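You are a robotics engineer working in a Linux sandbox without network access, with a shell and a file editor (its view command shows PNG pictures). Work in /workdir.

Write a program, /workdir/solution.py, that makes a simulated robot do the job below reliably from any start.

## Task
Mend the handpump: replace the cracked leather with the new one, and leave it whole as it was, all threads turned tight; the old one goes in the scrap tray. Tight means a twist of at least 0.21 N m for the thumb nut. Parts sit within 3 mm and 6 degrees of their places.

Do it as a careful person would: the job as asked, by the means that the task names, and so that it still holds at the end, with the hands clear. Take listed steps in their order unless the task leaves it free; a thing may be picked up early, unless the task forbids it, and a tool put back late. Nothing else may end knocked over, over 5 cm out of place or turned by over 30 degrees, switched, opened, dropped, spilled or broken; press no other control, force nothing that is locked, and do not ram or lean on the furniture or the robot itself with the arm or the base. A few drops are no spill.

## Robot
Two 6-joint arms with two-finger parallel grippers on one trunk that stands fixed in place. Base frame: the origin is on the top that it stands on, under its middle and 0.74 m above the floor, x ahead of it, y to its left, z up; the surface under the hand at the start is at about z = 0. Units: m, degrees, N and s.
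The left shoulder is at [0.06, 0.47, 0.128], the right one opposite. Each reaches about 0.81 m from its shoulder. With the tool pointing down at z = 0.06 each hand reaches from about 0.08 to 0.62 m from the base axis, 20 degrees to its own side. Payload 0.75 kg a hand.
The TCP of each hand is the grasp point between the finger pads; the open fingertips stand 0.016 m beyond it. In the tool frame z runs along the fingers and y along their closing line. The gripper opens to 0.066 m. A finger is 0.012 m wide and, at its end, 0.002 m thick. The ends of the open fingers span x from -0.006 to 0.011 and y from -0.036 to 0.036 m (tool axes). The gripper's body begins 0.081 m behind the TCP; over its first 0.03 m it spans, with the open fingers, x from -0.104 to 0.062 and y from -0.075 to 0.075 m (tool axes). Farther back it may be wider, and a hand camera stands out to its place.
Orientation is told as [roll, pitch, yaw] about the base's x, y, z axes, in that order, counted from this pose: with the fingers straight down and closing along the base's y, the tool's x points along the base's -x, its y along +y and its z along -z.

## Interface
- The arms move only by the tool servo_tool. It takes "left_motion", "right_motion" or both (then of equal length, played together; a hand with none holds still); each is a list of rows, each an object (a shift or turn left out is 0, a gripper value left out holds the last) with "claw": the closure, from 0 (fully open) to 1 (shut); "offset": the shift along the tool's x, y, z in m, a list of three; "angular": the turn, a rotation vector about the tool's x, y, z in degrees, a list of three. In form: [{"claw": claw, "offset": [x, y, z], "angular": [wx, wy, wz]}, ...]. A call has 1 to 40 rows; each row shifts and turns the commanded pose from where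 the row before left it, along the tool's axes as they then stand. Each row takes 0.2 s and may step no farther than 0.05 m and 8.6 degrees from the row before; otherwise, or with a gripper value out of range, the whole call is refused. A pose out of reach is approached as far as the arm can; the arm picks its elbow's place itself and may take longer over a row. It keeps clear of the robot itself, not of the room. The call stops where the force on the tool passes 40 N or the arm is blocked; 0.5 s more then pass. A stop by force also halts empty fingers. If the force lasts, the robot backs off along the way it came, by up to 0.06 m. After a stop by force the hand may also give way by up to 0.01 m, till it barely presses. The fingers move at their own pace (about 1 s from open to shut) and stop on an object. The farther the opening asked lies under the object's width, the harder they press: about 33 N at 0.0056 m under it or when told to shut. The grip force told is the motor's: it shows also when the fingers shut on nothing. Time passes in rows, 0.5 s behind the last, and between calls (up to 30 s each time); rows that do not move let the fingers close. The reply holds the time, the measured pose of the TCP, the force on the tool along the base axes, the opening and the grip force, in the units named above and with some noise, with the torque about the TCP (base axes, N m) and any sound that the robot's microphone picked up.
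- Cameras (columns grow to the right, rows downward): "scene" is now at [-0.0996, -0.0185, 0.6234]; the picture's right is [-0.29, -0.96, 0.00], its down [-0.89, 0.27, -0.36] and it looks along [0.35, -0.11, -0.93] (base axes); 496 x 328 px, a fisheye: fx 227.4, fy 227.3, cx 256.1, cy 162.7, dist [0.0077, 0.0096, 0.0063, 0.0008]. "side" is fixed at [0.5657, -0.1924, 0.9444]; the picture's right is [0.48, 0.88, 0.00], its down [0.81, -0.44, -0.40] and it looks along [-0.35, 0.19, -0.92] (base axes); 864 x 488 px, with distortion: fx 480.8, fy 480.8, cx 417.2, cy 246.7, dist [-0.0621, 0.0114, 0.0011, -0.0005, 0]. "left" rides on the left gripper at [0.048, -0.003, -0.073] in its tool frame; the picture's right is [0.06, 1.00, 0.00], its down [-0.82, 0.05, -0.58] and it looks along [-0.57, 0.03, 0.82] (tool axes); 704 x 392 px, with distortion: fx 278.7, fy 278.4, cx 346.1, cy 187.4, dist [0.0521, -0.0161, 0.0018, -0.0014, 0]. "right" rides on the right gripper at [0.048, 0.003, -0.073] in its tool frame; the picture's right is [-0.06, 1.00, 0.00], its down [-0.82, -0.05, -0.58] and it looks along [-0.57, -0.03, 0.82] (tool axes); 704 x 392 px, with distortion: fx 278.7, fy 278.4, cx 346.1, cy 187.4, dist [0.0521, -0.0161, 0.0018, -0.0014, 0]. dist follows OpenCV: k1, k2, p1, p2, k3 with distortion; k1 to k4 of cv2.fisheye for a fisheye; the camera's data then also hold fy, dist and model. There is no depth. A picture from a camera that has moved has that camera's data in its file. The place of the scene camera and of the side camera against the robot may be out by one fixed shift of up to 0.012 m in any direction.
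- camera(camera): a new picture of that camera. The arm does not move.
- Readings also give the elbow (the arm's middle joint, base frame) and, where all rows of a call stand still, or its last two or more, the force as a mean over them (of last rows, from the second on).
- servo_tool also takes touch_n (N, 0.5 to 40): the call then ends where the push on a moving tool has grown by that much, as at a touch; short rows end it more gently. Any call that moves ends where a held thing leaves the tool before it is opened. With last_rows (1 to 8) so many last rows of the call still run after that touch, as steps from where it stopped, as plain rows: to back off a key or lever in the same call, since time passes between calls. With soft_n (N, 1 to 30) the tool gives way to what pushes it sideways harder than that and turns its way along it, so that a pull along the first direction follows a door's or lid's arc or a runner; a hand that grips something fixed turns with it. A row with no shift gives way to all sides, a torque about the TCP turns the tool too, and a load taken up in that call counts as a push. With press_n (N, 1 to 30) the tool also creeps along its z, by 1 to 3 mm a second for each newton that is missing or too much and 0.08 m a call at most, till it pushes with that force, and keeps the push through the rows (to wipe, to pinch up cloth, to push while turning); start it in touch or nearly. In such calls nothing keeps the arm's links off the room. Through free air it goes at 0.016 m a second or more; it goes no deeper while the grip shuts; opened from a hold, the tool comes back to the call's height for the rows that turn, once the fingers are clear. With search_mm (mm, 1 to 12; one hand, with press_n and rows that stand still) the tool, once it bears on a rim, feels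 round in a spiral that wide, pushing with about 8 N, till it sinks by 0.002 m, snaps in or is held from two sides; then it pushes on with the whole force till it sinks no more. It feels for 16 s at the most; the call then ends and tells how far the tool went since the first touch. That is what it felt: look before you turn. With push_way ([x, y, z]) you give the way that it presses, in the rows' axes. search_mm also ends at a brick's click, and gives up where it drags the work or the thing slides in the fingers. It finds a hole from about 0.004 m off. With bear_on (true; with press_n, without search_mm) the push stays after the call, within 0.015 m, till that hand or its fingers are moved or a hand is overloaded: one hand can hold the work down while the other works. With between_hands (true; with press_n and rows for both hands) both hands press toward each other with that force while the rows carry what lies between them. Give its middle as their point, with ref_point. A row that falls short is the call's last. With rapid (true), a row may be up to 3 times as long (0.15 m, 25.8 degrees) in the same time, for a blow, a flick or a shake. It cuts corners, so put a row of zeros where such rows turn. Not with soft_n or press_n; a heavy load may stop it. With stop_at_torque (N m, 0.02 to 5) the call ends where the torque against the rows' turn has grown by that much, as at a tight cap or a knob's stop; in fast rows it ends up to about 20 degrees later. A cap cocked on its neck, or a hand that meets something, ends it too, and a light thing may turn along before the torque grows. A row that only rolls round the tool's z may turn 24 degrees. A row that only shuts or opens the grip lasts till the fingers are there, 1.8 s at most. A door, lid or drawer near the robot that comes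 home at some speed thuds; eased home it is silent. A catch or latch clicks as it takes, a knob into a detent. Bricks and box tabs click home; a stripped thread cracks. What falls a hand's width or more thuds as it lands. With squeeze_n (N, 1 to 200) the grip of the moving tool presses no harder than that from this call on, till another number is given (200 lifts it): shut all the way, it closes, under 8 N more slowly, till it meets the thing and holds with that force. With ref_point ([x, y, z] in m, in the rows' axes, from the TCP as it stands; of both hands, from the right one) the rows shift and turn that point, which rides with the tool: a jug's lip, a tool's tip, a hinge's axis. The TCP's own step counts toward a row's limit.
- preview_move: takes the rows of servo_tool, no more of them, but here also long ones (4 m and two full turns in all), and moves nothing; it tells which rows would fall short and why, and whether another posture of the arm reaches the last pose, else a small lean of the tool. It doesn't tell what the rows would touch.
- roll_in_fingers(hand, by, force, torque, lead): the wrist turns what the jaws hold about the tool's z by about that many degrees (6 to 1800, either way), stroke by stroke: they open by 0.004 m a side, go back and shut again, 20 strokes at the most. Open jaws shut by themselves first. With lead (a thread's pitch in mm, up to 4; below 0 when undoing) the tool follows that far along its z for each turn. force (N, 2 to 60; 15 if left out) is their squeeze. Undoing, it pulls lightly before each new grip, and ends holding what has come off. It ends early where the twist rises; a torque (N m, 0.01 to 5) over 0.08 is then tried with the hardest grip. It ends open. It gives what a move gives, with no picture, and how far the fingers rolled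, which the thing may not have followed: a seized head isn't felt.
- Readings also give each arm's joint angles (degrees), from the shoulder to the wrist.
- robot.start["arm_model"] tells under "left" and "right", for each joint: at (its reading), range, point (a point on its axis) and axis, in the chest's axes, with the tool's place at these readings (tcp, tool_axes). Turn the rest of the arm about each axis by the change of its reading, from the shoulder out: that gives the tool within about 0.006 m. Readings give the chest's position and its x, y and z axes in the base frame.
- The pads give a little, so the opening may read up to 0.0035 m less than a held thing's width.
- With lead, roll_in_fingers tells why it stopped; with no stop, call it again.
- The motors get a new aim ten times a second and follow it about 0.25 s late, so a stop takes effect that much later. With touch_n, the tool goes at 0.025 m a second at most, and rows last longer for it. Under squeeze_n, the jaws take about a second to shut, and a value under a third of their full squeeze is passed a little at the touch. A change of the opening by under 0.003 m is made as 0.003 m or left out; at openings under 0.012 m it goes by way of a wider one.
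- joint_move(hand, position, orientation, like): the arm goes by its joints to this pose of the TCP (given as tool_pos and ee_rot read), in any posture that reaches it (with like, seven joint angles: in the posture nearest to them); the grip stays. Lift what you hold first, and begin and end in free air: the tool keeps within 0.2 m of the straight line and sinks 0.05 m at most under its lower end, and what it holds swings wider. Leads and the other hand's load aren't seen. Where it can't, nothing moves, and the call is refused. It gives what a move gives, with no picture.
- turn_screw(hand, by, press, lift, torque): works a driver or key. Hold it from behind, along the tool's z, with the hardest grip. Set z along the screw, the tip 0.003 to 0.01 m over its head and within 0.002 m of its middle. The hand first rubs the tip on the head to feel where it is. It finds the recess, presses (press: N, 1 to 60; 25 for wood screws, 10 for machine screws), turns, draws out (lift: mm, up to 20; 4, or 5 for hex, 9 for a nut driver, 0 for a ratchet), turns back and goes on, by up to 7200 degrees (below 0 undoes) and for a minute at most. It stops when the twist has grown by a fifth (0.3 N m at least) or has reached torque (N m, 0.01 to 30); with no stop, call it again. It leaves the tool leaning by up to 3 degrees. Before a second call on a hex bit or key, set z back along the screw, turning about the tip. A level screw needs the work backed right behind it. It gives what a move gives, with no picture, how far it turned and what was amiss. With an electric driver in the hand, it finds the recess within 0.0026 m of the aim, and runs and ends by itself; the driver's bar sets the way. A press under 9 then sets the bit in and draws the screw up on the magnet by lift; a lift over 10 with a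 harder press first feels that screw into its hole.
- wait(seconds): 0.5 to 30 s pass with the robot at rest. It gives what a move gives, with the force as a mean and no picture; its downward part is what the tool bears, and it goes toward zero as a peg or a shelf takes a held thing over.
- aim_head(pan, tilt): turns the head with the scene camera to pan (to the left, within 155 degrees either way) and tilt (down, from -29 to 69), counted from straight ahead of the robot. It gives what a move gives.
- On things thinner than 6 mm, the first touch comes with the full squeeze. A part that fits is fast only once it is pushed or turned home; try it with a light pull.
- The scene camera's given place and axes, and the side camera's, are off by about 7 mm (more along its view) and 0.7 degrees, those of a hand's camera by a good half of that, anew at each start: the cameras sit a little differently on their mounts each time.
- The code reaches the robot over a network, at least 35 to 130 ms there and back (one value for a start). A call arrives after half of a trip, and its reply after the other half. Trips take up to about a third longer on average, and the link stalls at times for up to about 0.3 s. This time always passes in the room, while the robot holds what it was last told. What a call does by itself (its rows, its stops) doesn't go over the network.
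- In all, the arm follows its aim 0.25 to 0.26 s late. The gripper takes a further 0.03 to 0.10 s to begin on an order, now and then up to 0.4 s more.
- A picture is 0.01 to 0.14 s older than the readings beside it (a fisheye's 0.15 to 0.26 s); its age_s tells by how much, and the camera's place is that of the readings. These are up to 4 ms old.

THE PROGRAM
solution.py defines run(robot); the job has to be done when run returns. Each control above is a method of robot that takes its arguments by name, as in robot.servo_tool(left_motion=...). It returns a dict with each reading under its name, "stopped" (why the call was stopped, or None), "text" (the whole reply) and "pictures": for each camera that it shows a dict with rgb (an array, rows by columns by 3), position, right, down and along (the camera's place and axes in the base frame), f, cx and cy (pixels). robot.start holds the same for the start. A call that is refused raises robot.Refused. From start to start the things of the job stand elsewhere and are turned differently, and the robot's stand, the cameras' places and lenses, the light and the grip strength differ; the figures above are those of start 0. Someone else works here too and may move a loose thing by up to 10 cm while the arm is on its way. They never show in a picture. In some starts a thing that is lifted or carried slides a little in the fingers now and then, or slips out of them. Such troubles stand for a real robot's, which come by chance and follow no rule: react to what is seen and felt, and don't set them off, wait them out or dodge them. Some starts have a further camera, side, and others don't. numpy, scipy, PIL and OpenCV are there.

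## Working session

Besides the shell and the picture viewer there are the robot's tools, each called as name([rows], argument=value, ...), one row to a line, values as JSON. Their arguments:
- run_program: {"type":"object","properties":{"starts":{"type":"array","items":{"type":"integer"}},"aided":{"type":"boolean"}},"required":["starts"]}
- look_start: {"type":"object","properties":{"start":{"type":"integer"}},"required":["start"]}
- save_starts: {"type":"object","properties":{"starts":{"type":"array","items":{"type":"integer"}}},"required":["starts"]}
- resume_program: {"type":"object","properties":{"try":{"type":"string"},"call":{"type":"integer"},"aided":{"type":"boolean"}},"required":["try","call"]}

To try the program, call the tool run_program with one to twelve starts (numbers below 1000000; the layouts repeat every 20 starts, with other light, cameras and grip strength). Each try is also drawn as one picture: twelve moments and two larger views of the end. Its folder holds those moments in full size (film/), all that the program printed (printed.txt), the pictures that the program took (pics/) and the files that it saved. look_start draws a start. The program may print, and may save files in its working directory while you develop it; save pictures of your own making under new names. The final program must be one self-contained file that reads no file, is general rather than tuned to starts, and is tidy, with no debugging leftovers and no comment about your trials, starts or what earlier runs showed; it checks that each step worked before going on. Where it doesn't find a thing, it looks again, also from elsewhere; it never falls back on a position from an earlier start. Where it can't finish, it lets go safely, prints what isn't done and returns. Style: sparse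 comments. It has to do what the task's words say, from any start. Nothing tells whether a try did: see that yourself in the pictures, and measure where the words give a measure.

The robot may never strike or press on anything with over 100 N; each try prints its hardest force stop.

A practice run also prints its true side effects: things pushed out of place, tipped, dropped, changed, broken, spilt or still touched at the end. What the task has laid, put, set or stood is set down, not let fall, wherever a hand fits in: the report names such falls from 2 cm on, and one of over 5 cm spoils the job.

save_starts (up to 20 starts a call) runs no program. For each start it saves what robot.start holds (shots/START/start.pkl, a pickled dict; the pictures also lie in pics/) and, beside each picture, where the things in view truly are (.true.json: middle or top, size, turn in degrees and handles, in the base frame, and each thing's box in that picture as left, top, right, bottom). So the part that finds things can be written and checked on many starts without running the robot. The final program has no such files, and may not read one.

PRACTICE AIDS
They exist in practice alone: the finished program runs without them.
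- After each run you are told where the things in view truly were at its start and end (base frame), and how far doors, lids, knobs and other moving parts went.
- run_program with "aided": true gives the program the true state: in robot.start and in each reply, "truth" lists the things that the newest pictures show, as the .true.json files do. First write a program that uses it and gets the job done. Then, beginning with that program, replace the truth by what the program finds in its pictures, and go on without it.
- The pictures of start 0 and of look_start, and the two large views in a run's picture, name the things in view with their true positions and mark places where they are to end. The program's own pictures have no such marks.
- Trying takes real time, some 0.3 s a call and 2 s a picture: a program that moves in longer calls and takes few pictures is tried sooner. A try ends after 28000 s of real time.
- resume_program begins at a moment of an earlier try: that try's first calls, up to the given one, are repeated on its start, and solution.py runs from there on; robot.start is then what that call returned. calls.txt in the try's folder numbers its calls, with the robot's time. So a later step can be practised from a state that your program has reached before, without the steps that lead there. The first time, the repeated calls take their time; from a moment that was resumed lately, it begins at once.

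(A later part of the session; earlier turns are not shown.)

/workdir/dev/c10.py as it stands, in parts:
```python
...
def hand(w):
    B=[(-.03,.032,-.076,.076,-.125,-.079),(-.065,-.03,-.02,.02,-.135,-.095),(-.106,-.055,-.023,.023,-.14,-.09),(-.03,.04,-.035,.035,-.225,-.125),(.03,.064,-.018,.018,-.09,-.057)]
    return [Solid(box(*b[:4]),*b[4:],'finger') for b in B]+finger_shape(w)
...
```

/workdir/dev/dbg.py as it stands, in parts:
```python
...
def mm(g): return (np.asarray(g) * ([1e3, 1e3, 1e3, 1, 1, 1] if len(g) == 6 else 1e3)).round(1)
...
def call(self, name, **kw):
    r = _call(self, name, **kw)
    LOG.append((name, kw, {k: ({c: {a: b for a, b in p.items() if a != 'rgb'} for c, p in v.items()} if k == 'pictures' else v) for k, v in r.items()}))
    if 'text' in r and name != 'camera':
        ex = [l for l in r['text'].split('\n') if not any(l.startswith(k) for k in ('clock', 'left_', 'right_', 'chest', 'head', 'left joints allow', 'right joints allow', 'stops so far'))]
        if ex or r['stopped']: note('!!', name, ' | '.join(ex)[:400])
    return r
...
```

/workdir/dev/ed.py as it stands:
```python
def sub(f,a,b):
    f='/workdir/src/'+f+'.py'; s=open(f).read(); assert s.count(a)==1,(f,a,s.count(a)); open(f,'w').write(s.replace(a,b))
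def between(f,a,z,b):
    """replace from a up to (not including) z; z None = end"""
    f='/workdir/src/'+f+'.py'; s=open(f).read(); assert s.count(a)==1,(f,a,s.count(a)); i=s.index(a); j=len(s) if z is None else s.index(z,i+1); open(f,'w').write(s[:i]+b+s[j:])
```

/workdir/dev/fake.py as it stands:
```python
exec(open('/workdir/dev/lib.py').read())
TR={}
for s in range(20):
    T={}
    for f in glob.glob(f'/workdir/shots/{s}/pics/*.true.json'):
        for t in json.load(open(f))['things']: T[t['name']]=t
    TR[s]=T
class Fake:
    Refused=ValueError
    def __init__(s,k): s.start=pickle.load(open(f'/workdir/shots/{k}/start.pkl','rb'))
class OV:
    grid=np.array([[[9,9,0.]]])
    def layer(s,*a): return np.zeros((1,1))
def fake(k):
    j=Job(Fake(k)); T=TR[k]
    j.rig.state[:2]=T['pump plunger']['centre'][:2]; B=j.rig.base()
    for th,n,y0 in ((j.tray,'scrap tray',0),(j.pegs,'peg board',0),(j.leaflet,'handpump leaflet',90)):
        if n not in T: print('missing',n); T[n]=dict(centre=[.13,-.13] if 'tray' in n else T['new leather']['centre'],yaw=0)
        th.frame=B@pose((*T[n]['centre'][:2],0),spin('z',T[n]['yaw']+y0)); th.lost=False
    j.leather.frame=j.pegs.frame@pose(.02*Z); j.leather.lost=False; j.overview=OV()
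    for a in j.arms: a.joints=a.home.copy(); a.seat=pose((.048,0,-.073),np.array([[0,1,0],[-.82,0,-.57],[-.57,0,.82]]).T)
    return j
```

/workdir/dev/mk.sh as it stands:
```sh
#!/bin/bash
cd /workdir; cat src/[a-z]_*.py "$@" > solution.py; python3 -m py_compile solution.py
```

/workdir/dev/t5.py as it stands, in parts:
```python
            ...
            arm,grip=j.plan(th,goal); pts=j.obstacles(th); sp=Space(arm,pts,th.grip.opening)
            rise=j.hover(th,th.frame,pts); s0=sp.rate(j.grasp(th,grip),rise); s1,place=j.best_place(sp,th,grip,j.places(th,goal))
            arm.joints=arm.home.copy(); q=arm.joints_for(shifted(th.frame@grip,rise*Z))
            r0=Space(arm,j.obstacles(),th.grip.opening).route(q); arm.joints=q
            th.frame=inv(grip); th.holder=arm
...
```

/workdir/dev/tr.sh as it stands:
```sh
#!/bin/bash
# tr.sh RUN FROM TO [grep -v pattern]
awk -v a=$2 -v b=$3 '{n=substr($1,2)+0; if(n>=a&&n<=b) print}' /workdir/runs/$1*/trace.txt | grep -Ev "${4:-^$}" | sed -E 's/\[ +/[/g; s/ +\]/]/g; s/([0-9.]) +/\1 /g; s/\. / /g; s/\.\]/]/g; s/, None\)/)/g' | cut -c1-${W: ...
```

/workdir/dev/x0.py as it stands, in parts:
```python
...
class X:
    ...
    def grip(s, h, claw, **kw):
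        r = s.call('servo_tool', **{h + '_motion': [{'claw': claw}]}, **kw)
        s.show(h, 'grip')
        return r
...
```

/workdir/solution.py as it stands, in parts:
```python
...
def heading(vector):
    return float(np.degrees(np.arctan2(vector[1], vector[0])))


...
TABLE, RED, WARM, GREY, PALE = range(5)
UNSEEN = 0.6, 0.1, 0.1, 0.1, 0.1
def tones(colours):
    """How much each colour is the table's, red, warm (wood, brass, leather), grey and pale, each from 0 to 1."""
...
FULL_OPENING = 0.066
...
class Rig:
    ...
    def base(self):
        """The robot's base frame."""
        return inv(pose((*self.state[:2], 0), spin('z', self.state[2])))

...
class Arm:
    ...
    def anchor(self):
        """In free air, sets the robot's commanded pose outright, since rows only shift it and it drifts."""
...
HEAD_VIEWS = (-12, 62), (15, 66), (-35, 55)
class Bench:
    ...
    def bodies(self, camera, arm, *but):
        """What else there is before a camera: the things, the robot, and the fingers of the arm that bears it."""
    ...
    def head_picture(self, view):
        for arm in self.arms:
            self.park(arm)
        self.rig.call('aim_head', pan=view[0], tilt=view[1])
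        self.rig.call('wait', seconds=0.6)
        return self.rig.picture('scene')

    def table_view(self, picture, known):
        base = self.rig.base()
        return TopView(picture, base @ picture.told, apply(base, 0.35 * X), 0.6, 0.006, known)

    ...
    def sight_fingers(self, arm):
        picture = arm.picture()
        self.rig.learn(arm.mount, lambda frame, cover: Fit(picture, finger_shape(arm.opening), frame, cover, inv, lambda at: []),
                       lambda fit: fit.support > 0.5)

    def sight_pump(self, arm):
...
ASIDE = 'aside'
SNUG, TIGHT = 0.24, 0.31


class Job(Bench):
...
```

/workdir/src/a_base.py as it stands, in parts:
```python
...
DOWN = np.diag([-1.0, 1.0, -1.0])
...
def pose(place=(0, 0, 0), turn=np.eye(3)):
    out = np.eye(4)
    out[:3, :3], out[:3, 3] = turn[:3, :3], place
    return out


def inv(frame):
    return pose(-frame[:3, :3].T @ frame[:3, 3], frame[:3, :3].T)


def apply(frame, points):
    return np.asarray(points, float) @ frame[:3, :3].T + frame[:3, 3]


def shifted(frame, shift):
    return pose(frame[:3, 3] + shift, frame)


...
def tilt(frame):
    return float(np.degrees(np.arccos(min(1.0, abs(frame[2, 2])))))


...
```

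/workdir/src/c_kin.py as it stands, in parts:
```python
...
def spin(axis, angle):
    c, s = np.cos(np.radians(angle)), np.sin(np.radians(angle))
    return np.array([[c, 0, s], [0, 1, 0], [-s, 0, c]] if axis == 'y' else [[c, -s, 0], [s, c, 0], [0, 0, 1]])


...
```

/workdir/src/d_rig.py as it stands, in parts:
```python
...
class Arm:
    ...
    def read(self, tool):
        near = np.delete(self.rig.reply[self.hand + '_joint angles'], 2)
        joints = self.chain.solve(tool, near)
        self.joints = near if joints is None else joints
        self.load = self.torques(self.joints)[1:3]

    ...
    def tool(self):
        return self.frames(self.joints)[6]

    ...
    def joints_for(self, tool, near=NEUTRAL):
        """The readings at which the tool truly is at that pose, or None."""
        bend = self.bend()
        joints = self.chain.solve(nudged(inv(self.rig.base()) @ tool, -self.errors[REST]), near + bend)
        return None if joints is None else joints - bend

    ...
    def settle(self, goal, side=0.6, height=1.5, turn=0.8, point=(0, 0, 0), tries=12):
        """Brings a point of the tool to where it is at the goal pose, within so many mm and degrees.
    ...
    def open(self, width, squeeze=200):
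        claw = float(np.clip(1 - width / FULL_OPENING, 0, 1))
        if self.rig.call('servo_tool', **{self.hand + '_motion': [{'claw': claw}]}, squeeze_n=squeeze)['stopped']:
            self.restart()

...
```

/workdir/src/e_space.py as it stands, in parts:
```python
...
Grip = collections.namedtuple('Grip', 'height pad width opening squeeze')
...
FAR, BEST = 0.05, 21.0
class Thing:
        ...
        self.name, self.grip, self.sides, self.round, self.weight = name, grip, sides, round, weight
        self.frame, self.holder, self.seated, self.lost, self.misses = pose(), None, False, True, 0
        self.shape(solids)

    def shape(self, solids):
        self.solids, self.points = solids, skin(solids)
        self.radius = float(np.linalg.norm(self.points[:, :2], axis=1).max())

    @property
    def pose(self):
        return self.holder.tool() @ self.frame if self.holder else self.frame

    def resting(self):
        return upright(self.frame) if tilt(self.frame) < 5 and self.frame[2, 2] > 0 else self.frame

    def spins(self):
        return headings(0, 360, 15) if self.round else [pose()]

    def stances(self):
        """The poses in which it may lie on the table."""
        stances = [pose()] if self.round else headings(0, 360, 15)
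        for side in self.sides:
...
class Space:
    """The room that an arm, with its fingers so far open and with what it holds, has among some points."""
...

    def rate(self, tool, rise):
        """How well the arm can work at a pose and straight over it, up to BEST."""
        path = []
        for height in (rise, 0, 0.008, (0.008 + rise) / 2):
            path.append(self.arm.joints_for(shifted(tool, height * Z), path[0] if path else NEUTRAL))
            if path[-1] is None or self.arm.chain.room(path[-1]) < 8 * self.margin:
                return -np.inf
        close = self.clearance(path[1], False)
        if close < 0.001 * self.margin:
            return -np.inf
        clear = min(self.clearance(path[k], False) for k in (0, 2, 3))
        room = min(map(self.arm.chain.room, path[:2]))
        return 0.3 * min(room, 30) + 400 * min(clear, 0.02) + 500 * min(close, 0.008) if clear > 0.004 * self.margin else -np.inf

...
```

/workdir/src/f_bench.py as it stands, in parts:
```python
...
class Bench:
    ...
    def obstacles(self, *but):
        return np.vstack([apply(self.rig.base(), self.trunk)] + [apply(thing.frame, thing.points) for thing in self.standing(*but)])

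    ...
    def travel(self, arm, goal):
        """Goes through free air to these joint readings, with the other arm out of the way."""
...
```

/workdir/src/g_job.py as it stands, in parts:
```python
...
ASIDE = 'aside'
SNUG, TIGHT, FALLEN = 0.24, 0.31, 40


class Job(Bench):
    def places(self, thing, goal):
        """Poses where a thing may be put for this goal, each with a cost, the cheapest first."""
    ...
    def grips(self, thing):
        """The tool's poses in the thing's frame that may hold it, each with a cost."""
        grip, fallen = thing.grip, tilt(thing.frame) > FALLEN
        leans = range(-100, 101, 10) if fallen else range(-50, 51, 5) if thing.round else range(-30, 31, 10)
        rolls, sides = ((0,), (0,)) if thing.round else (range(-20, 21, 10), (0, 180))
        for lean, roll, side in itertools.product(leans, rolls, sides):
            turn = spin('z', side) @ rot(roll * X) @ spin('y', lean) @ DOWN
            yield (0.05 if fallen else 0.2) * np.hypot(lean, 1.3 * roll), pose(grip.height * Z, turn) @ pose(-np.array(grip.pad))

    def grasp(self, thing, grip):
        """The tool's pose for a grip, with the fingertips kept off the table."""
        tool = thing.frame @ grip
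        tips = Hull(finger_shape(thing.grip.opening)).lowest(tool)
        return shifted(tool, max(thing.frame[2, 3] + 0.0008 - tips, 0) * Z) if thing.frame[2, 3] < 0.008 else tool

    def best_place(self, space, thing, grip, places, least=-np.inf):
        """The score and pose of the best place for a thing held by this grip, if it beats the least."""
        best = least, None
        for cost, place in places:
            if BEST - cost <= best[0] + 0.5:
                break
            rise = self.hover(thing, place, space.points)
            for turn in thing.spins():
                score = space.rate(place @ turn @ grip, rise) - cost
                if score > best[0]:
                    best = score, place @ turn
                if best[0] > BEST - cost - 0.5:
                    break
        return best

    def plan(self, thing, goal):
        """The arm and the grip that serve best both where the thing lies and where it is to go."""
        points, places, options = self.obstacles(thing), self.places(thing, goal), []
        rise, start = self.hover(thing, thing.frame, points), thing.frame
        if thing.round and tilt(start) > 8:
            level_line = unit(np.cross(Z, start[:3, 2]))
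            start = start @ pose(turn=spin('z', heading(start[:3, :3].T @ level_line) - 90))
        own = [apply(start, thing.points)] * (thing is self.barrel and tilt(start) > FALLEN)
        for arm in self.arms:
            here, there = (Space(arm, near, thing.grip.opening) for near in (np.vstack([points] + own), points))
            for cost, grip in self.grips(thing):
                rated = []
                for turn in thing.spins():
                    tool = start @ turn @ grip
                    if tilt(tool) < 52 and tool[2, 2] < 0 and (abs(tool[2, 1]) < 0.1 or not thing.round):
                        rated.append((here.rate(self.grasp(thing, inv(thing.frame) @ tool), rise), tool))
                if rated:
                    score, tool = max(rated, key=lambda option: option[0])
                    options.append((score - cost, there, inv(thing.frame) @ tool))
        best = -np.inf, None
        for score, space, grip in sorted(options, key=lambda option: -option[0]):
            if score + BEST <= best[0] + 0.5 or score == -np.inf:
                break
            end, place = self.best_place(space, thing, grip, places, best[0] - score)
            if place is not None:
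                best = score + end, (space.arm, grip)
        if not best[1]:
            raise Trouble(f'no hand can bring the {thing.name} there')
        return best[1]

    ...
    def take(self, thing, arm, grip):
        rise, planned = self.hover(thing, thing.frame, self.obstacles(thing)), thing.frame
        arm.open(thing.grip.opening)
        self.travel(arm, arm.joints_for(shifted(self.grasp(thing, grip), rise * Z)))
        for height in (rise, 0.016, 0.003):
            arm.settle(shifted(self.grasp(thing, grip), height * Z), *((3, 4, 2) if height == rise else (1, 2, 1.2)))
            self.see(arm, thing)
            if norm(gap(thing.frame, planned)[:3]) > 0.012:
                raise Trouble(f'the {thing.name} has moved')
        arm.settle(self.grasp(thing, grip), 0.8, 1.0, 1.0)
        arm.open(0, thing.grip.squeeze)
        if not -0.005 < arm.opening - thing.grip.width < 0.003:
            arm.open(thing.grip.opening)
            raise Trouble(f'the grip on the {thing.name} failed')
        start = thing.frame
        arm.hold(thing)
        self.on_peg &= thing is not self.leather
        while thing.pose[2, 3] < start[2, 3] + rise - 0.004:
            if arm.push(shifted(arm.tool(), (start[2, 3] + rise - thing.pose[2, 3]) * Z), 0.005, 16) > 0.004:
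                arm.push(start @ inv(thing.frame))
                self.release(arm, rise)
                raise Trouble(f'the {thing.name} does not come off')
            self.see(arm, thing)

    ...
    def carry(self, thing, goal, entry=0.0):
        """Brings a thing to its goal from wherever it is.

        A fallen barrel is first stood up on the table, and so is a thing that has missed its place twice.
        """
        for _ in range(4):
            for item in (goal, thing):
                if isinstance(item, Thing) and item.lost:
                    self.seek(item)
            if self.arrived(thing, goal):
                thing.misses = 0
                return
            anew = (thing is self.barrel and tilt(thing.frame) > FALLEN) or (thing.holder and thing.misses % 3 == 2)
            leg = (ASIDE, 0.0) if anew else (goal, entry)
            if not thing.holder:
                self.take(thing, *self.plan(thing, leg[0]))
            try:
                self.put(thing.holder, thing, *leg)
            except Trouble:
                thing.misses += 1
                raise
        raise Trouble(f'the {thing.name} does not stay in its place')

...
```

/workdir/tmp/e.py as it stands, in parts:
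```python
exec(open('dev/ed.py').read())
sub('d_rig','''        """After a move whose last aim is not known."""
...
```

```bash
cd /workdir && python3 - <<'E'
exec(open('dev/ed.py').read())
sub('e_space','''    def rate(self, tool, rise):
        """How well the arm can work at a pose and straight over it, up to BEST."""''','''    def rate(self, tool, rise, way=Z):
        """How well the arm can work at a pose and so far from it along the way in, up to BEST."""''')
sub('e_space',"shifted(tool, height * Z), path[0]","shifted(tool, height * way), path[0]")
sub('e_space','''    def resting(self):''','''    @property
    def fallen(self):
        """Whether it lies on its side, or is held from the side."""
        return tilt(self.frame) > 55

    def resting(self):''')
sub('g_job',"SNUG, TIGHT, FALLEN = 0.24, 0.31, 40\n","SNUG, TIGHT = 0.24, 0.31\n")
sub('g_job',"""        grip, fallen = thing.grip, tilt(thing.frame) > FALLEN
        leans = range(-100, 101, 10) if fallen else range(-50, 51, 5) if thing.round else range(-30, 31, 10)
        rolls, sides = ((0,), (0,)) if thing.round else (range(-20, 21, 10), (0, 180))
        for lean, roll, side in itertools.product(leans, rolls, sides):
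""","""        grip, fallen = thing.grip, thing.fallen
        most = 100 if fallen else 50 if thing.round else 30
        step, rolls, sides = (5, (0,), (0,)) if thing.round else (10, range(-20, 21, 10), (0, 180))
        for lean, roll, side in itertools.product(range(-most, most + 1, step), rolls, sides):
""")
sub('g_job',"(thing is self.barrel and tilt(start) > FALLEN)","(thing is self.barrel and thing.fallen)")
sub('g_job',"(thing is self.barrel and tilt(thing.frame) > FALLEN)","(thing is self.barrel and thing.fallen)")
sub('g_job',"""                        rated.append((here.rate(self.grasp(thing, inv(thing.frame) @ tool), rise), tool))
""","""                        rated.append((here.rate(self.grasp(thing, inv(thing.frame) @ tool), *self.way_in(thing, tool, rise)), tool))
""")
sub('g_job','''    def best_place(self''','''    def way_in(self, thing, tool, rise):
        """From how far and from where the hand comes to a thing: from above, but along the fingers to a fallen one."""
        return (0.05, -tool[:3, 2]) if thing.fallen else (rise, Z)

    def best_place(self''')
sub('g_job',"""        arm.open(thing.grip.opening)
        self.travel(arm, arm.joints_for(shifted(self.grasp(thing, grip), rise * Z)))
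        for height in (rise, 0.016, 0.003):
            arm.settle(shifted(self.grasp(thing, grip), height * Z), *((3, 4, 2) if height == rise else (1, 2, 1.2)))
""","""        far, way = self.way_in(thing, thing.frame @ grip, rise)
        arm.open(thing.grip.opening)
        self.travel(arm, arm.joints_for(shifted(self.grasp(thing, grip), far * way)))
        for distance in (far, 0.016, 0.003):
            arm.settle(shifted(self.grasp(thing, grip), distance * way), *((3, 4, 2) if distance == far else (1, 2, 1.2)))
""")
E
sed -i 's/q=arm.joints_for(shifted(th.frame@grip,rise\*Z))/far,way=j.way_in(th,th.frame@grip,rise); q=arm.joints_for(shifted(th.frame@grip,far*way))/; s/s0=sp.rate(j.grasp(th,grip),rise)/s0=sp.rate(j.grasp(th,grip),*j.way_in(th,th.frame@grip,rise))/; s/; arm.joints=q$/; arm.joints=arm.joints_for(shifted(th.frame@grip,rise*Z))/' dev/t5.py
(python3 dev/t5.py b 0 6 > tmp/b0.txt &  python3 dev/t5.py w 0 5 > tmp/w0.txt; wait); cat tmp/b0.txt tmp/w0.txt
```

```text
17|s3 L 49>22 14/18 r3,2 c9 2s|s1 L 45>80 21/16 r3,4 c10 1s|s5 L 44>43 20/18 r1,2 c16 1s|s4 L 26>61 21/18 r3,2 c12 1s|s4 L 49>39 21/18 r1,2 c17 1s
 1|s1 L 47>71 14/18 r3,2 c10 2s|s0 L 47>71 18/17 r3,4 c11 1s|s4 L 14>90 19/19 r1,2 c10 1s|s0 L 44>79 16/18 r3,3 c10 4s|s4 L 49>39 19/20 r3,2 c15 1s
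11|s1 L 50>70 21/18 r3,2 c10 2s|s5 L 26>71 21/19 r3,3 c11 2s|s2 L 48>80 20/19 r1,2 c10 1s|s4 L 35>61 18/20 r3,2 c11 3s|s3 L 47>49 21/19 r3,4 c13 1s
missing scrap tray
 3|s4 L 26>61 21/18 r1,3 c12 1s|s1 L 44>79 20/17 r3,3 c10 2s|s3 FAIL no hand can  h24 @[185. 136.]|s3 L 47>70 21/18 r3,4 c11 2s|s0 FAIL no hand can  h-59 @[207. 194.]
 7|s4 L 14>80 18/20 r1,2 c10 3s|s5 L 47>41 21/18 r3,2 c17 1s|s3 FAIL no hand can  h24 @[209.  78.]|s2 L 49>22 18/19 r1,2 c15 1s|s4 FAIL no hand can  h76 @[266. 130.]
19|s5 L 37>50 21/19 r3,2 c15 1s|s0 FAIL no hand can  h16 @[240.  61.]|s5 FAIL no hand can  h-31 @[232. 334.]|s2 FAIL no hand can  h-24 @[216. 166.]|s4 L 16>80 19/20 r3,2 c10 2s
17|s0 FAIL no hand can  h-135 @[-153.   41.]|s0 L 42>70 20/19 r1,4 c20 2s|s0 FAIL no hand can  h90 @[-198.  -67.]|s0 R 47>65 20/14 r1,6 c11 7s|s0 FAIL no hand can  h-135 @[-183.   35.]
11|s0 L 42>70 20/19 r3,4 c20 4s|s0 L 42>70 18/19 r4,4 c12 3s|s0 L 37>75 13/13 r5,4 c8 6s|s0 FAIL no hand can  h-150 @[-57. 264.]|s0 FAIL no hand can  h-105 @[ 43. 228.]
12|s0 FAIL no hand can  h135 @[-120.  -55.]|s0 FAIL no hand can  h-90 @[-129.  -16.]|s0 FAIL no hand can  h-165 @[-188.   70.]|s0 FAIL no hand can  h45 @[-145.  -59.]|s0 R 37>75 16/15 r4,5 c14 8s
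13|s0 FAIL no hand can  h120 @[-230. -104.]|s0 FAIL no hand can  h165 @[-216.   28.]|s0 R 47>65 20/15 r3,5 c18 4s|s0 L 42>70 14/19 r1,4 c20 2s|s0 R 37>75 15/15 r1,3 c18 4s
17|s0 R 47>65 18/14 r4,4 c13 9s|s0 FAIL no hand can  h-30 @[-142.  -27.]|s0 FAIL no hand can  h75 @[-234.  104.]|s0 L 42>70 17/19 r5,4 c11 5s|s0 L 42>70 16/19 r1,4 c20 4s
```

```bash
cd /workdir && dev/mk.sh dev/dbg.py
```

```text
(no output)
```

run_program(starts=[3,5,6,13], aided=true)

```text
start 3: the program ran to its end; ended at 1720 s after 1056 calls; force stops 0; side effects: none; picture: runs/022_start3/film.png
truly, at the start (base frame, m): new leather middle [0.253, -0.145, 0.023], turned -70.0 degrees; pump barrel middle [0.254, 0.1, 0.09], turned -90.0 degrees; thumb nut middle [0.275, 0.164, 0.15], turned -90.0 degrees; thumb nut middle [0.275, 0.036, 0.15], turned -90.0 degrees; lift pump scrap top [0.128, -0.118, 0.004], turned -74.0 degrees; pump plunger middle [0.275, 0.1, 0.117], slid to -0.0 (shut 0.0, open 0.04); handpump leaflet middle [0.513, -0.139, 0.133], turned -102.0 degrees; peg board middle [0.253, -0.145, 0.012], turned -70.0 degrees
truly, at the end (base frame, m): new leather middle [0.276, 0.099, 0.045], turned 0.0 degrees; pump barrel middle [0.255, 0.1, 0.09], turned -90.0 degrees; thumb nut middle [0.275, 0.164, 0.15], turned -132.0 degrees; thumb nut middle [0.275, 0.036, 0.15], turned -32.0 degrees; cracked leather middle [0.128, -0.121, 0.007], turned 15.0 degrees; lift pump scrap top [0.129, -0.119, 0.004], turned -74.0 degrees; pump plunger middle [0.276, 0.1, 0.117], slid to -0.0 (shut 0.0, open 0.04); peg board middle [0.253, -0.145, 0.012], turned -70.0 degrees
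truly, parts that move: pump plunger slides from 0 (shut) to 40 (open) mm: -0 at the start, -0 to 1.7 on the way, -0 at the end
The pump is mended.
calls 1056 pictures 143 cpu 143

start 5: the program ran to its end; ended at 1719 s after 1041 calls; force stops 0; side effects: none; picture: runs/022_start5/film.png
truly, at the start (base frame, m): new leather middle [0.229, -0.095, 0.023], turned -107.0 degrees; pump barrel middle [0.204, 0.1, 0.09], turned -90.0 degrees; thumb nut middle [0.225, 0.164, 0.15], turned -90.0 degrees; thumb nut middle [0.225, 0.036, 0.15], turned -90.0 degrees; lift pump scrap top [0.115, -0.245, 0.004], turned -96.0 degrees; pump plunger middle [0.225, 0.1, 0.117], slid to -0.0 (shut 0.0, open 0.04); handpump leaflet middle [0.455, -0.056, 0.133], turned -108.0 degrees; peg board middle [0.229, -0.095, 0.012], turned -107.0 degrees; scrap tray middle [0.115, -0.245, 0.013], turned -96.0 degrees
truly, at the end (base frame, m): new leather middle [0.225, 0.1, 0.045], turned 0.0 degrees; pump barrel middle [0.204, 0.1, 0.09], turned -90.0 degrees; thumb nut middle [0.225, 0.164, 0.15], turned -24.0 degrees; thumb nut middle [0.225, 0.036, 0.15], turned -62.0 degrees; cracked leather middle [0.115, -0.25, 0.007], turned -141.0 degrees; lift pump scrap top [0.115, -0.25, 0.004], turned -96.0 degrees; pump plunger middle [0.226, 0.1, 0.117], slid to -0.0 (shut 0.0, open 0.04); scrap tray middle [0.115, -0.25, 0.013], turned -96.0 degrees
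truly, parts that move: pump plunger slides from 0 (shut) to 40 (open) mm: -0 at the start, -0 to 2.4 on the way, -0 at the end
The pump is mended.
calls 1041 pictures 142 cpu 153

start 6: the program ran to its end; ended at 2063 s after 1371 calls; force stops 0; side effects: none; picture: runs/022_start6/film.png
truly, at the start (base frame, m): new leather middle [0.419, -0.126, 0.023], turned -76.0 degrees; pump barrel middle [0.354, 0.05, 0.09], turned -90.0 degrees; thumb nut middle [0.375, 0.114, 0.15], turned -90.0 degrees; thumb nut middle [0.375, -0.014, 0.15], turned -90.0 degrees; lift pump scrap top [0.317, -0.278, 0.004], turned -102.0 degrees; pump plunger middle [0.375, 0.05, 0.117], slid to -0.0 (shut 0.0, open 0.04); scrap tray middle [0.317, -0.278, 0.013], turned -102.0 degrees; peg board middle [0.419, -0.126, 0.012], turned -76.0 degrees; handpump leaflet middle [0.637, -0.142, 0.133], turned -82.0 degrees
truly, at the end (base frame, m): new leather middle [0.375, 0.051, 0.045], turned -91.0 degrees; pump barrel middle [0.354, 0.05, 0.09], turned -90.0 degrees; thumb nut middle [0.375, 0.114, 0.15], turned -118.0 degrees; thumb nut middle [0.375, -0.014, 0.15], turned 73.0 degrees; cracked leather middle [0.319, -0.275, 0.007], turned -164.0 degrees; lift pump scrap top [0.318, -0.273, 0.004], turned -102.0 degrees; scrap tray middle [0.318, -0.273, 0.013], turned -102.0 degrees; pump plunger middle [0.376, 0.05, 0.117], slid to -0.0 (shut 0.0, open 0.04)
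truly, parts that move: pump plunger slides from 0 (shut) to 40 (open) mm: -0 at the start, -0 to 1.9 on the way, -0 at the end
The pump is mended.
calls 1371 pictures 156 cpu 148

start 13: the program ran to its end; ended at 2045 s after 1247 calls; force stops 0; side effects: none; picture: runs/022_start13/film.png
truly, at the start (base frame, m): new leather middle [0.3, -0.222, 0.023], turned -108.0 degrees; pump barrel middle [0.304, 0.0, 0.09], turned -90.0 degrees; thumb nut middle [0.325, 0.064, 0.15], turned -90.0 degrees; thumb nut middle [0.325, -0.064, 0.15], turned -90.0 degrees; lift pump scrap top [0.327, -0.378, 0.004], turned -111.0 degrees; pump plunger middle [0.325, 0.0, 0.117], slid to -0.0 (shut 0.0, open 0.04); peg board middle [0.3, -0.222, 0.012], turned -108.0 degrees; handpump leaflet middle [0.526, -0.296, 0.133], turned -91.0 degrees; scrap tray middle [0.327, -0.378, 0.013], turned -111.0 degrees; enamel mug middle [0.619, 0.557, 0.043], turned 110.0 degrees
truly, at the end (base frame, m): new leather middle [0.324, 0.0, 0.045], turned 1.0 degrees; pump barrel middle [0.305, 0.0, 0.09], turned -90.0 degrees; thumb nut middle [0.325, 0.064, 0.15], turned -165.0 degrees; thumb nut middle [0.325, -0.064, 0.15], turned 51.0 degrees; cracked leather middle [0.327, -0.384, 0.007], turned 119.0 degrees; lift pump scrap top [0.326, -0.383, 0.004], turned -111.0 degrees; scrap tray middle [0.326, -0.383, 0.013], turned -111.0 degrees; peg board middle [0.3, -0.222, 0.012], turned -108.0 degrees; handpump leaflet middle [0.526, -0.296, 0.133], turned -91.0 degrees
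truly, parts that move: pump plunger slides from 0 (shut) to 40 (open) mm: -0 at the start, -0 to 1.9 on the way, 0.2 at the end
Trying again: the right thumb nut is not seen where it should be
The pump is mended.
calls 1247 pictures 165 cpu 160
```

```bash
cd /workdir && cat > dev/res.py <<'E'
# res.py RUN CALL STEP [extra.py]: builds solution.py that goes on from a moment of a try (arms in free air)
import pickle,sys,glob,os,numpy as np
run,k,step=sys.argv[1],int(sys.argv[2]),int(sys.argv[3])
L=pickle.load(open(glob.glob(f'/workdir/runs/{run}*/log.pkl')[0],'rb'))
dev=[r['dev'] for n,kw,r in L[:k] if 'dev' in r][-1]
s=int(glob.glob(f'/workdir/runs/{run}*/')[0].split('start')[1].strip('/'))
S=pickle.load(open(f'/workdir/shots/{s%20}/start.pkl','rb'))
T0=[t for t in L[13][2]['truth'] if 'plunger' in t['name']]
extra=open(sys.argv[4]).read() if len(sys.argv)>4 else 'def prepare(job): pass\n'
open('/workdir/tmp/res_x.py','w').write(f'''
{extra}
class Proxy:
    def __init__(s, r): s.r = r; s.start = {{'arm_model': {S['arm_model']!r}, **r.start, 'chest position': {list(S['chest position'])!r}, 'truth': {T0!r}}}
    def __getattr__(s, n): return getattr(s.r, n)
def survey(self):
    B = inv(np.array({dev['base'].tolist()!r})); self.rig.state[:3] = *B[:2, 3], heading(B[:, 0])
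    for t, (n, p, lost, seated, held) in zip(self.things, {[(n,p.tolist(),bool(a),bool(b),bool(c)) for n,p,a,b,c in dev['things']]!r}):
        t.frame, t.lost, t.seated = np.array(p), lost, seated
    self.on_peg = {step} < 8
    self.rig.call('wait', seconds=1)
    for arm in self.arms:
        arm.anchor(); arm.open(FULL_OPENING); self.sight_fingers(arm)
    picture = self.head_picture(HEAD_VIEWS[0])
    self.overview = self.table_view(picture, self.bodies(self.rig.base() @ picture.told, None))
    self.overview.tones[:] = np.where((self.overview.tones[..., RED] > 0.3)[..., None], UNSEEN, self.overview.tones)
    for arm in self.arms[::-1]: self.sight_pump(arm)
    prepare(self)
Job.survey = survey
_steps = Job.steps
Job.steps = lambda self: _steps(self)[{step}:{os.environ.get('END','')}]
_run2 = run
def run(robot): _run2(Proxy(robot))
''')
os.system('/workdir/dev/mk.sh dev/dbg.py tmp/res_x.py')
E
END=10 python3 dev/res.py 019_start3 630 9; sed -n 628,632p runs/019_start3/calls.txt | cut -c1-150
```

```text
628 1052.5 s servo_tool
629 1053.6 s aim_head
630 1054.9 s wait
631 1055.0 s camera
632 1057.2 s aim_head
```

resume_program(try="019_start3", call=630, aided=true)

```text
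start 3: the program ran to its end; ended at 1157 s after 44 calls; force stops 0; side effects: none; picture: runs/023_start3/film.png
truly, at the start (base frame, m): new leather middle [0.253, -0.145, 0.023], turned -70.0 degrees; pump barrel middle [0.254, 0.1, 0.09], turned -90.0 degrees; thumb nut middle [0.275, 0.164, 0.15], turned -90.0 degrees; thumb nut middle [0.275, 0.036, 0.15], turned -90.0 degrees; lift pump scrap top [0.128, -0.118, 0.004], turned -74.0 degrees; pump plunger middle [0.275, 0.1, 0.117], slid to -0.0 (shut 0.0, open 0.04); handpump leaflet middle [0.513, -0.139, 0.133], turned -102.0 degrees; peg board middle [0.253, -0.145, 0.012], turned -70.0 degrees
truly, at the end (base frame, m): new leather middle [0.275, 0.099, 0.045], turned -1.0 degrees; valve weight middle [0.275, 0.099, 0.059], turned -156.0 degrees; pump barrel middle [0.415, 0.353, 0.046], turned -108.0 degrees; thumb nut middle [0.404, 0.176, 0.008], turned 1.0 degrees; thumb nut middle [0.12, 0.018, 0.008], turned -8.0 degrees; cracked leather middle [0.127, -0.116, 0.007], turned -135.0 degrees; lift pump scrap top [0.128, -0.113, 0.004], turned -74.0 degrees; pump plunger middle [0.384, 0.367, 0.053], slid to 0.0001 (shut 0.0, open 0.04); peg board middle [0.252, -0.143, 0.012], turned -70.0 degrees
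truly, parts that move: pump plunger slides from 0 (shut) to 40 (open) mm: -0 at the start, -0 to 0.7 on the way, 0.1 at the end
Trying again: no hand can bring the barrel there
Trying again: no hand can bring the barrel there
Trying again: no hand can bring the barrel there
Trying again: no hand can bring the barrel there
Trying again: no hand can bring the barrel there
Trying again: no hand can bring the barrel there
Stopped: no hand can bring the barrel there. Not done: put the barrel back
calls 44 pictures 11 cpu 22
```

```bash
cd /workdir && W=190 dev/tr.sh 023_start3 20 60 'settle|learn mount|drive' | head -24; python3 - <<'E'
import pickle
for run,ks in (('019_start3',range(280,420)),('019_start6',range(690,730))):
    L=pickle.load(open(f'/workdir/runs/{run}/log.pkl','rb')); last=None
    for k in ks:
        for t in L[k-1][2].get('truth',[]) or []:
            if 'barrel' in t['name'] and (t['centre'],t['yaw'])!=last and (t['tilt'] or t['foot_top_z'][0]<.001): last=(t['centre'],t['yaw']); print(run,k,t['centre'],t['yaw'],t['tilt'],[u['axis'] for u in L[k-1][2]['truth'] if 'plunger' in u['name']])
E
```

```text
#22 learn camera s0.79 n319 u1.7 [4.7 1.7 3.6 2.3 -1.9 0.3] 
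#25 learn camera s0.71 n277 u1.0 [-0.2 -0.3 -0.3 0.3 0 0] 
#25 carry barrel [0 0 30] 0.0262 t=1104
#25 seek barrel t=1104
#25 scan barrel  1 t=1104
#28 open 0.066 F[5.9, -2.3, 2.9] T[0.04, 0.13, -0.01] w65.9 g0
#29 learn camera s0.79 n57 u0.4 [-0.5 -0.4 -0.2 0 0 -0] 
#29 fit barrel s0.07 n21 u0.5 d [1.4 1 -0 -0.4 0.3 0.6] at [92.5 253.7 -0.8] tilt 0.4 T(140, 253, -55)113
#29 fit barrel s0.32 n55 u0.9 d [3.4 0.2 0.1 0 -0.3 0.9] at [195.4 240 29] tilt 88.6 T(140, 253, -55)113
#29 fit barrel s0.19 n18 u0.5 d [-1.5 0.2 -0.3 0.2 0.3 0.4] at [96.8 266.4 28.6] tilt 88.6 T(140, 253, -55)113
#34 fit barrel s0.63 n32 u1.0 d [3.6 1.9 0.1 0 0 -3.6] at [211.6 270.2 87.1] tilt 67.0 T(140, 253, -55)113
#34 fit barrel s0.11 n5 u0.1 d [0.5 -0.2 0 -0 -0 0.2] at [147.1 253.2 28.9] tilt 88.3 T(140, 253, -55)113
#34 scan barrel  2 t=1123
#37 open 0.066 F[-8.3, 1.0, -6.4] T[0.01, -0.11, 0.03] w65.9 g0
#38 learn camera s0.00 n0 u0.0 [0 0 0 0 0 0] NO
#38 fit barrel s0.00 n0 u0.0 d [0 0 0 0 0 0] at [91 252.6 -0.8] tilt 0.0 T(140, 253, -55)113
#38 fit barrel s0.26 n33 u1.8 d [5 4.9 0.4 0.1 -0.2 -0.7] at [88.8 266.4 29.3] tilt 88.0 T(140, 253, -55)113
#41 open 0.066 F[-10.3, 4.3, -8.1] T[0.03, -0.14, 0.0] w65.9 g0
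#42 learn camera s0.00 n0 u0.0 [0 0 0 0 0 0] NO
#42 fit barrel s0.04 n3 u0.3 d [0.9 -0.5 -0.1 0.1 0.2 -0.8] at [92 252.1 -1] tilt 0.3 T(140, 253, -55)113
#42 fit barrel s0.64 n78 u1.5 d [0 -5.7 -0.2 0.1 0.1 -3.4] at [190 260.2 86.8] tilt 67.1 T(140, 253, -55)113
#42 fit barrel s0.08 n11 u0.1 d [-0.3 -0.3 -0 -0 -0 -0] at [107.6 253.3 28.9] tilt 88.3 T(140, 253, -55)113
#42 TROUBLE no hand can bring the barrel there
#42 carry barrel [0 0 30] 0.0262 t=1143
019_start3 321 [0.251, 0.102, 0.169] -90.0 4 [[-0.03, 0.05, 1.0]]
019_start3 323 [0.241, 0.119, 0.258] -91.0 16 [[-0.14, 0.24, 0.96]]
019_start3 333 [0.343, 0.353, 0.062] -90.0 1 [[-0.01, 0.0, 1.0]]
019_start3 334 [0.343, 0.352, 0.06] -90.0 1 [[-0.01, 0.01, 1.0]]
019_start3 335 [0.344, 0.352, 0.06] -90.0 0 [[0.0, 0.0, 1.0]]
019_start3 346 [0.415, 0.353, 0.046] -108.0 113 [[-0.92, 0.08, -0.39]]
019_start6 690 [0.131, 0.185, 0.06] -90.0 0 [[0.0, 0.0, 1.0]]
019_start6 722 [0.262, 0.231, 0.046] -60.0 113 [[-0.88, -0.28, -0.38]]
019_start6 723 [0.261, 0.231, 0.046] -59.0 113 [[-0.87, -0.28, -0.4]]
```

```bash
cd /workdir && cat > dev/t7.py <<'E'
exec(open('/workdir/dev/fake.py').read())
rng=np.random.default_rng(int(sys.argv[1])); res=[]
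def grips(self,thing):
    if not thing.fallen or not thing.round: yield from Job.grips(self,thing); return
    for lean in range(-95,96,5): yield 0.1*abs(lean), pose(thing.grip.height*Z,spin('y',lean)@DOWN)@pose(-np.array(thing.grip.pad))
for i in range(8):
    k=rng.integers(20); j=fake(k); j.grips=lambda t:grips(j,t)
    for n in j.nuts: n.frame=shifted(n.frame,.008*Z)
    for th in (*j.nuts,j.barrel,j.weight):
        arm,grip=j.plan(th,ASIDE); th.frame=j.best_place(Space(arm,j.obstacles(th),th.grip.opening),th,grip,j.places(th,ASIDE))[1]; th.seated=False
    th=j.barrel; S=th.stances()[24:]; f0=th.frame; H=th.grip; out='%2d %s'%(k,mm(apply(inv(j.rig.base()),f0[:3,3])[:2]).round())
    for rep in range(5):
        while True:
            a=rng.uniform(0,6.3); n=rng.integers(48); th.frame=shifted(S[n],f0[:3,3]+rng.uniform(.03,.14)*np.array([np.cos(a),np.sin(a),0]))
            if cKDTree(j.obstacles(th)).query(apply(th.frame,th.points))[0].min()>.015: break
        r=[]
        for g,rd in ((H,False),(Grip(.076,(.002,0,.009),.058,.066,200),True)):
            th.grip,th.round=g,rd
            try: arm,grip=j.plan(th,ASIDE); r.append('%s%d>%d'%(arm.hand[0].upper(),tilt(th.frame@grip),np.degrees(np.arccos(-grip[2,2]))))
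            except Trouble: r.append('-')
        out+=' | '+' '.join(r)
    print(out,flush=True)
E
(python3 dev/t7.py 0 > tmp/b0.txt &  python3 dev/t7.py 1 > tmp/w0.txt; wait); cat tmp/b0.txt tmp/w0.txt; python3 - <<'E'
import pickle
S=pickle.load(open('/workdir/shots/0/start.pkl','rb')); print(S['arm_model']['left']['range'])
E
```

```text
17 [480. 240.] | L37>90 - | - - | - - | - - | - -
 1 [480. 240.] | L50>70 - | L47>71 - | L37>90 - | - - | L32>100 -
 8 [480. 240.] | L47>71 - | L47>71 - | L32>100 - | L50>70 - | - -
 7 [480. 240.] | - - | - - | - - | L37>90 - | L45>80 -
18 [340. 300.] | L44>79 - | L44>79 - | L50>70 - | L43>80 - | L32>100 -
 5 [380. 320.] | L30>99 - | - - | L37>90 - | L50>70 - | L37>90 -
16 [500. 200.] | - - | - - | - - | L47>71 - | - -
14 [340. 380.] | L50>70 - | L50>70 - | L50>70 - | L50>70 - | L50>70 -
 9 [380. 340.] | L50>70 - | - - | L50>70 - | L37>90 - | L47>71 -
 9 [380. 340.] | L37>90 - | L50>70 - | L32>100 - | L44>80 - | - -
 5 [380. 320.] | L37>90 - | L45>80 - | L37>90 - | L50>70 - | L44>79 -
12 [480. 240.] | L50>70 - | L37>90 - | - - | - - | - -
16 [500. 200.] | L37>90 - | L37>90 - | - - | L37>90 - | L47>71 -
13 [500. 200.] | L41>80 - | - - | - - | - - | L37>90 -
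 6 [140. 140.] | L50>70 - | L50>70 - | L37>90 - | - - | L50>70 -
17 [480. 240.] | L37>90 - | L50>70 - | - - | L44>79 - | - -
[[-175.0, 175.0], [-104.0, 70.0], [0.0, 0.0], [2.0, 178.0], [-175.0, 175.0], [-105.0, 126.0], [-175.0, 175.0]]
```

```bash
cd /workdir && sed -i 's/for lean in range(-95,96,5)/for lean in (-90,-85,85,90)/; s/,.058,.066,200),True/,.058,.070,200),True/' dev/t7.py && (python3 dev/t7.py 0 > tmp/b0.txt &  python3 dev/t7.py 1 > tmp/w0.txt; wait); cat tmp/b0.txt tmp/w0.txt
```

```text
17 [480. 240.] | L37>90 L27>85 | - - | - - | - - | - -
 1 [480. 240.] | L50>70 L27>85 | L47>71 L27>85 | L37>90 L27>85 | - - | L32>100 L22>90
 8 [480. 240.] | L47>71 L27>85 | L47>71 L27>85 | L32>100 - | L50>70 L27>85 | - L27>85
 7 [480. 240.] | - - | - - | - L27>85 | L37>90 - | L45>80 L27>85
18 [340. 300.] | L44>79 L27>85 | L44>79 L27>85 | L50>70 L27>85 | L43>80 L27>85 | L32>100 L27>85
 5 [380. 320.] | L30>99 L22>90 | - L27>84 | L37>90 L27>85 | L50>70 L27>85 | L37>90 L27>84
16 [500. 200.] | - L27>85 | - - | - - | L47>71 L27>85 | - L27>85
14 [340. 380.] | L50>70 L27>85 | L50>70 L27>84 | L50>70 L27>85 | L50>70 L27>85 | L50>70 L27>85
 9 [380. 340.] | L50>70 L27>85 | - - | L50>70 L27>85 | L37>90 L27>85 | L47>71 L27>85
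 9 [380. 340.] | L37>90 L27>85 | L50>70 L27>84 | L32>100 L27>85 | L44>80 L27>85 | - L27>85
 5 [380. 320.] | L37>90 - | L45>80 - | L37>90 L27>85 | L50>70 L27>85 | L44>79 -
12 [480. 240.] | L50>70 L27>85 | L37>90 L22>90 | - - | - - | - L27>85
16 [500. 200.] | L37>90 - | L37>90 L22>90 | - L27>85 | L37>90 L27>85 | L47>71 -
13 [500. 200.] | L41>80 L27>85 | - L27>85 | - L27>85 | - - | L37>90 L22>90
 6 [140. 140.] | L50>70 L27>85 | L50>70 L27>85 | L37>90 L27>85 | - R27>85 | L50>70 L27>85
17 [480. 240.] | L37>90 - | L50>70 L27>85 | - L22>90 | L44>79 L22>90 | - -
```

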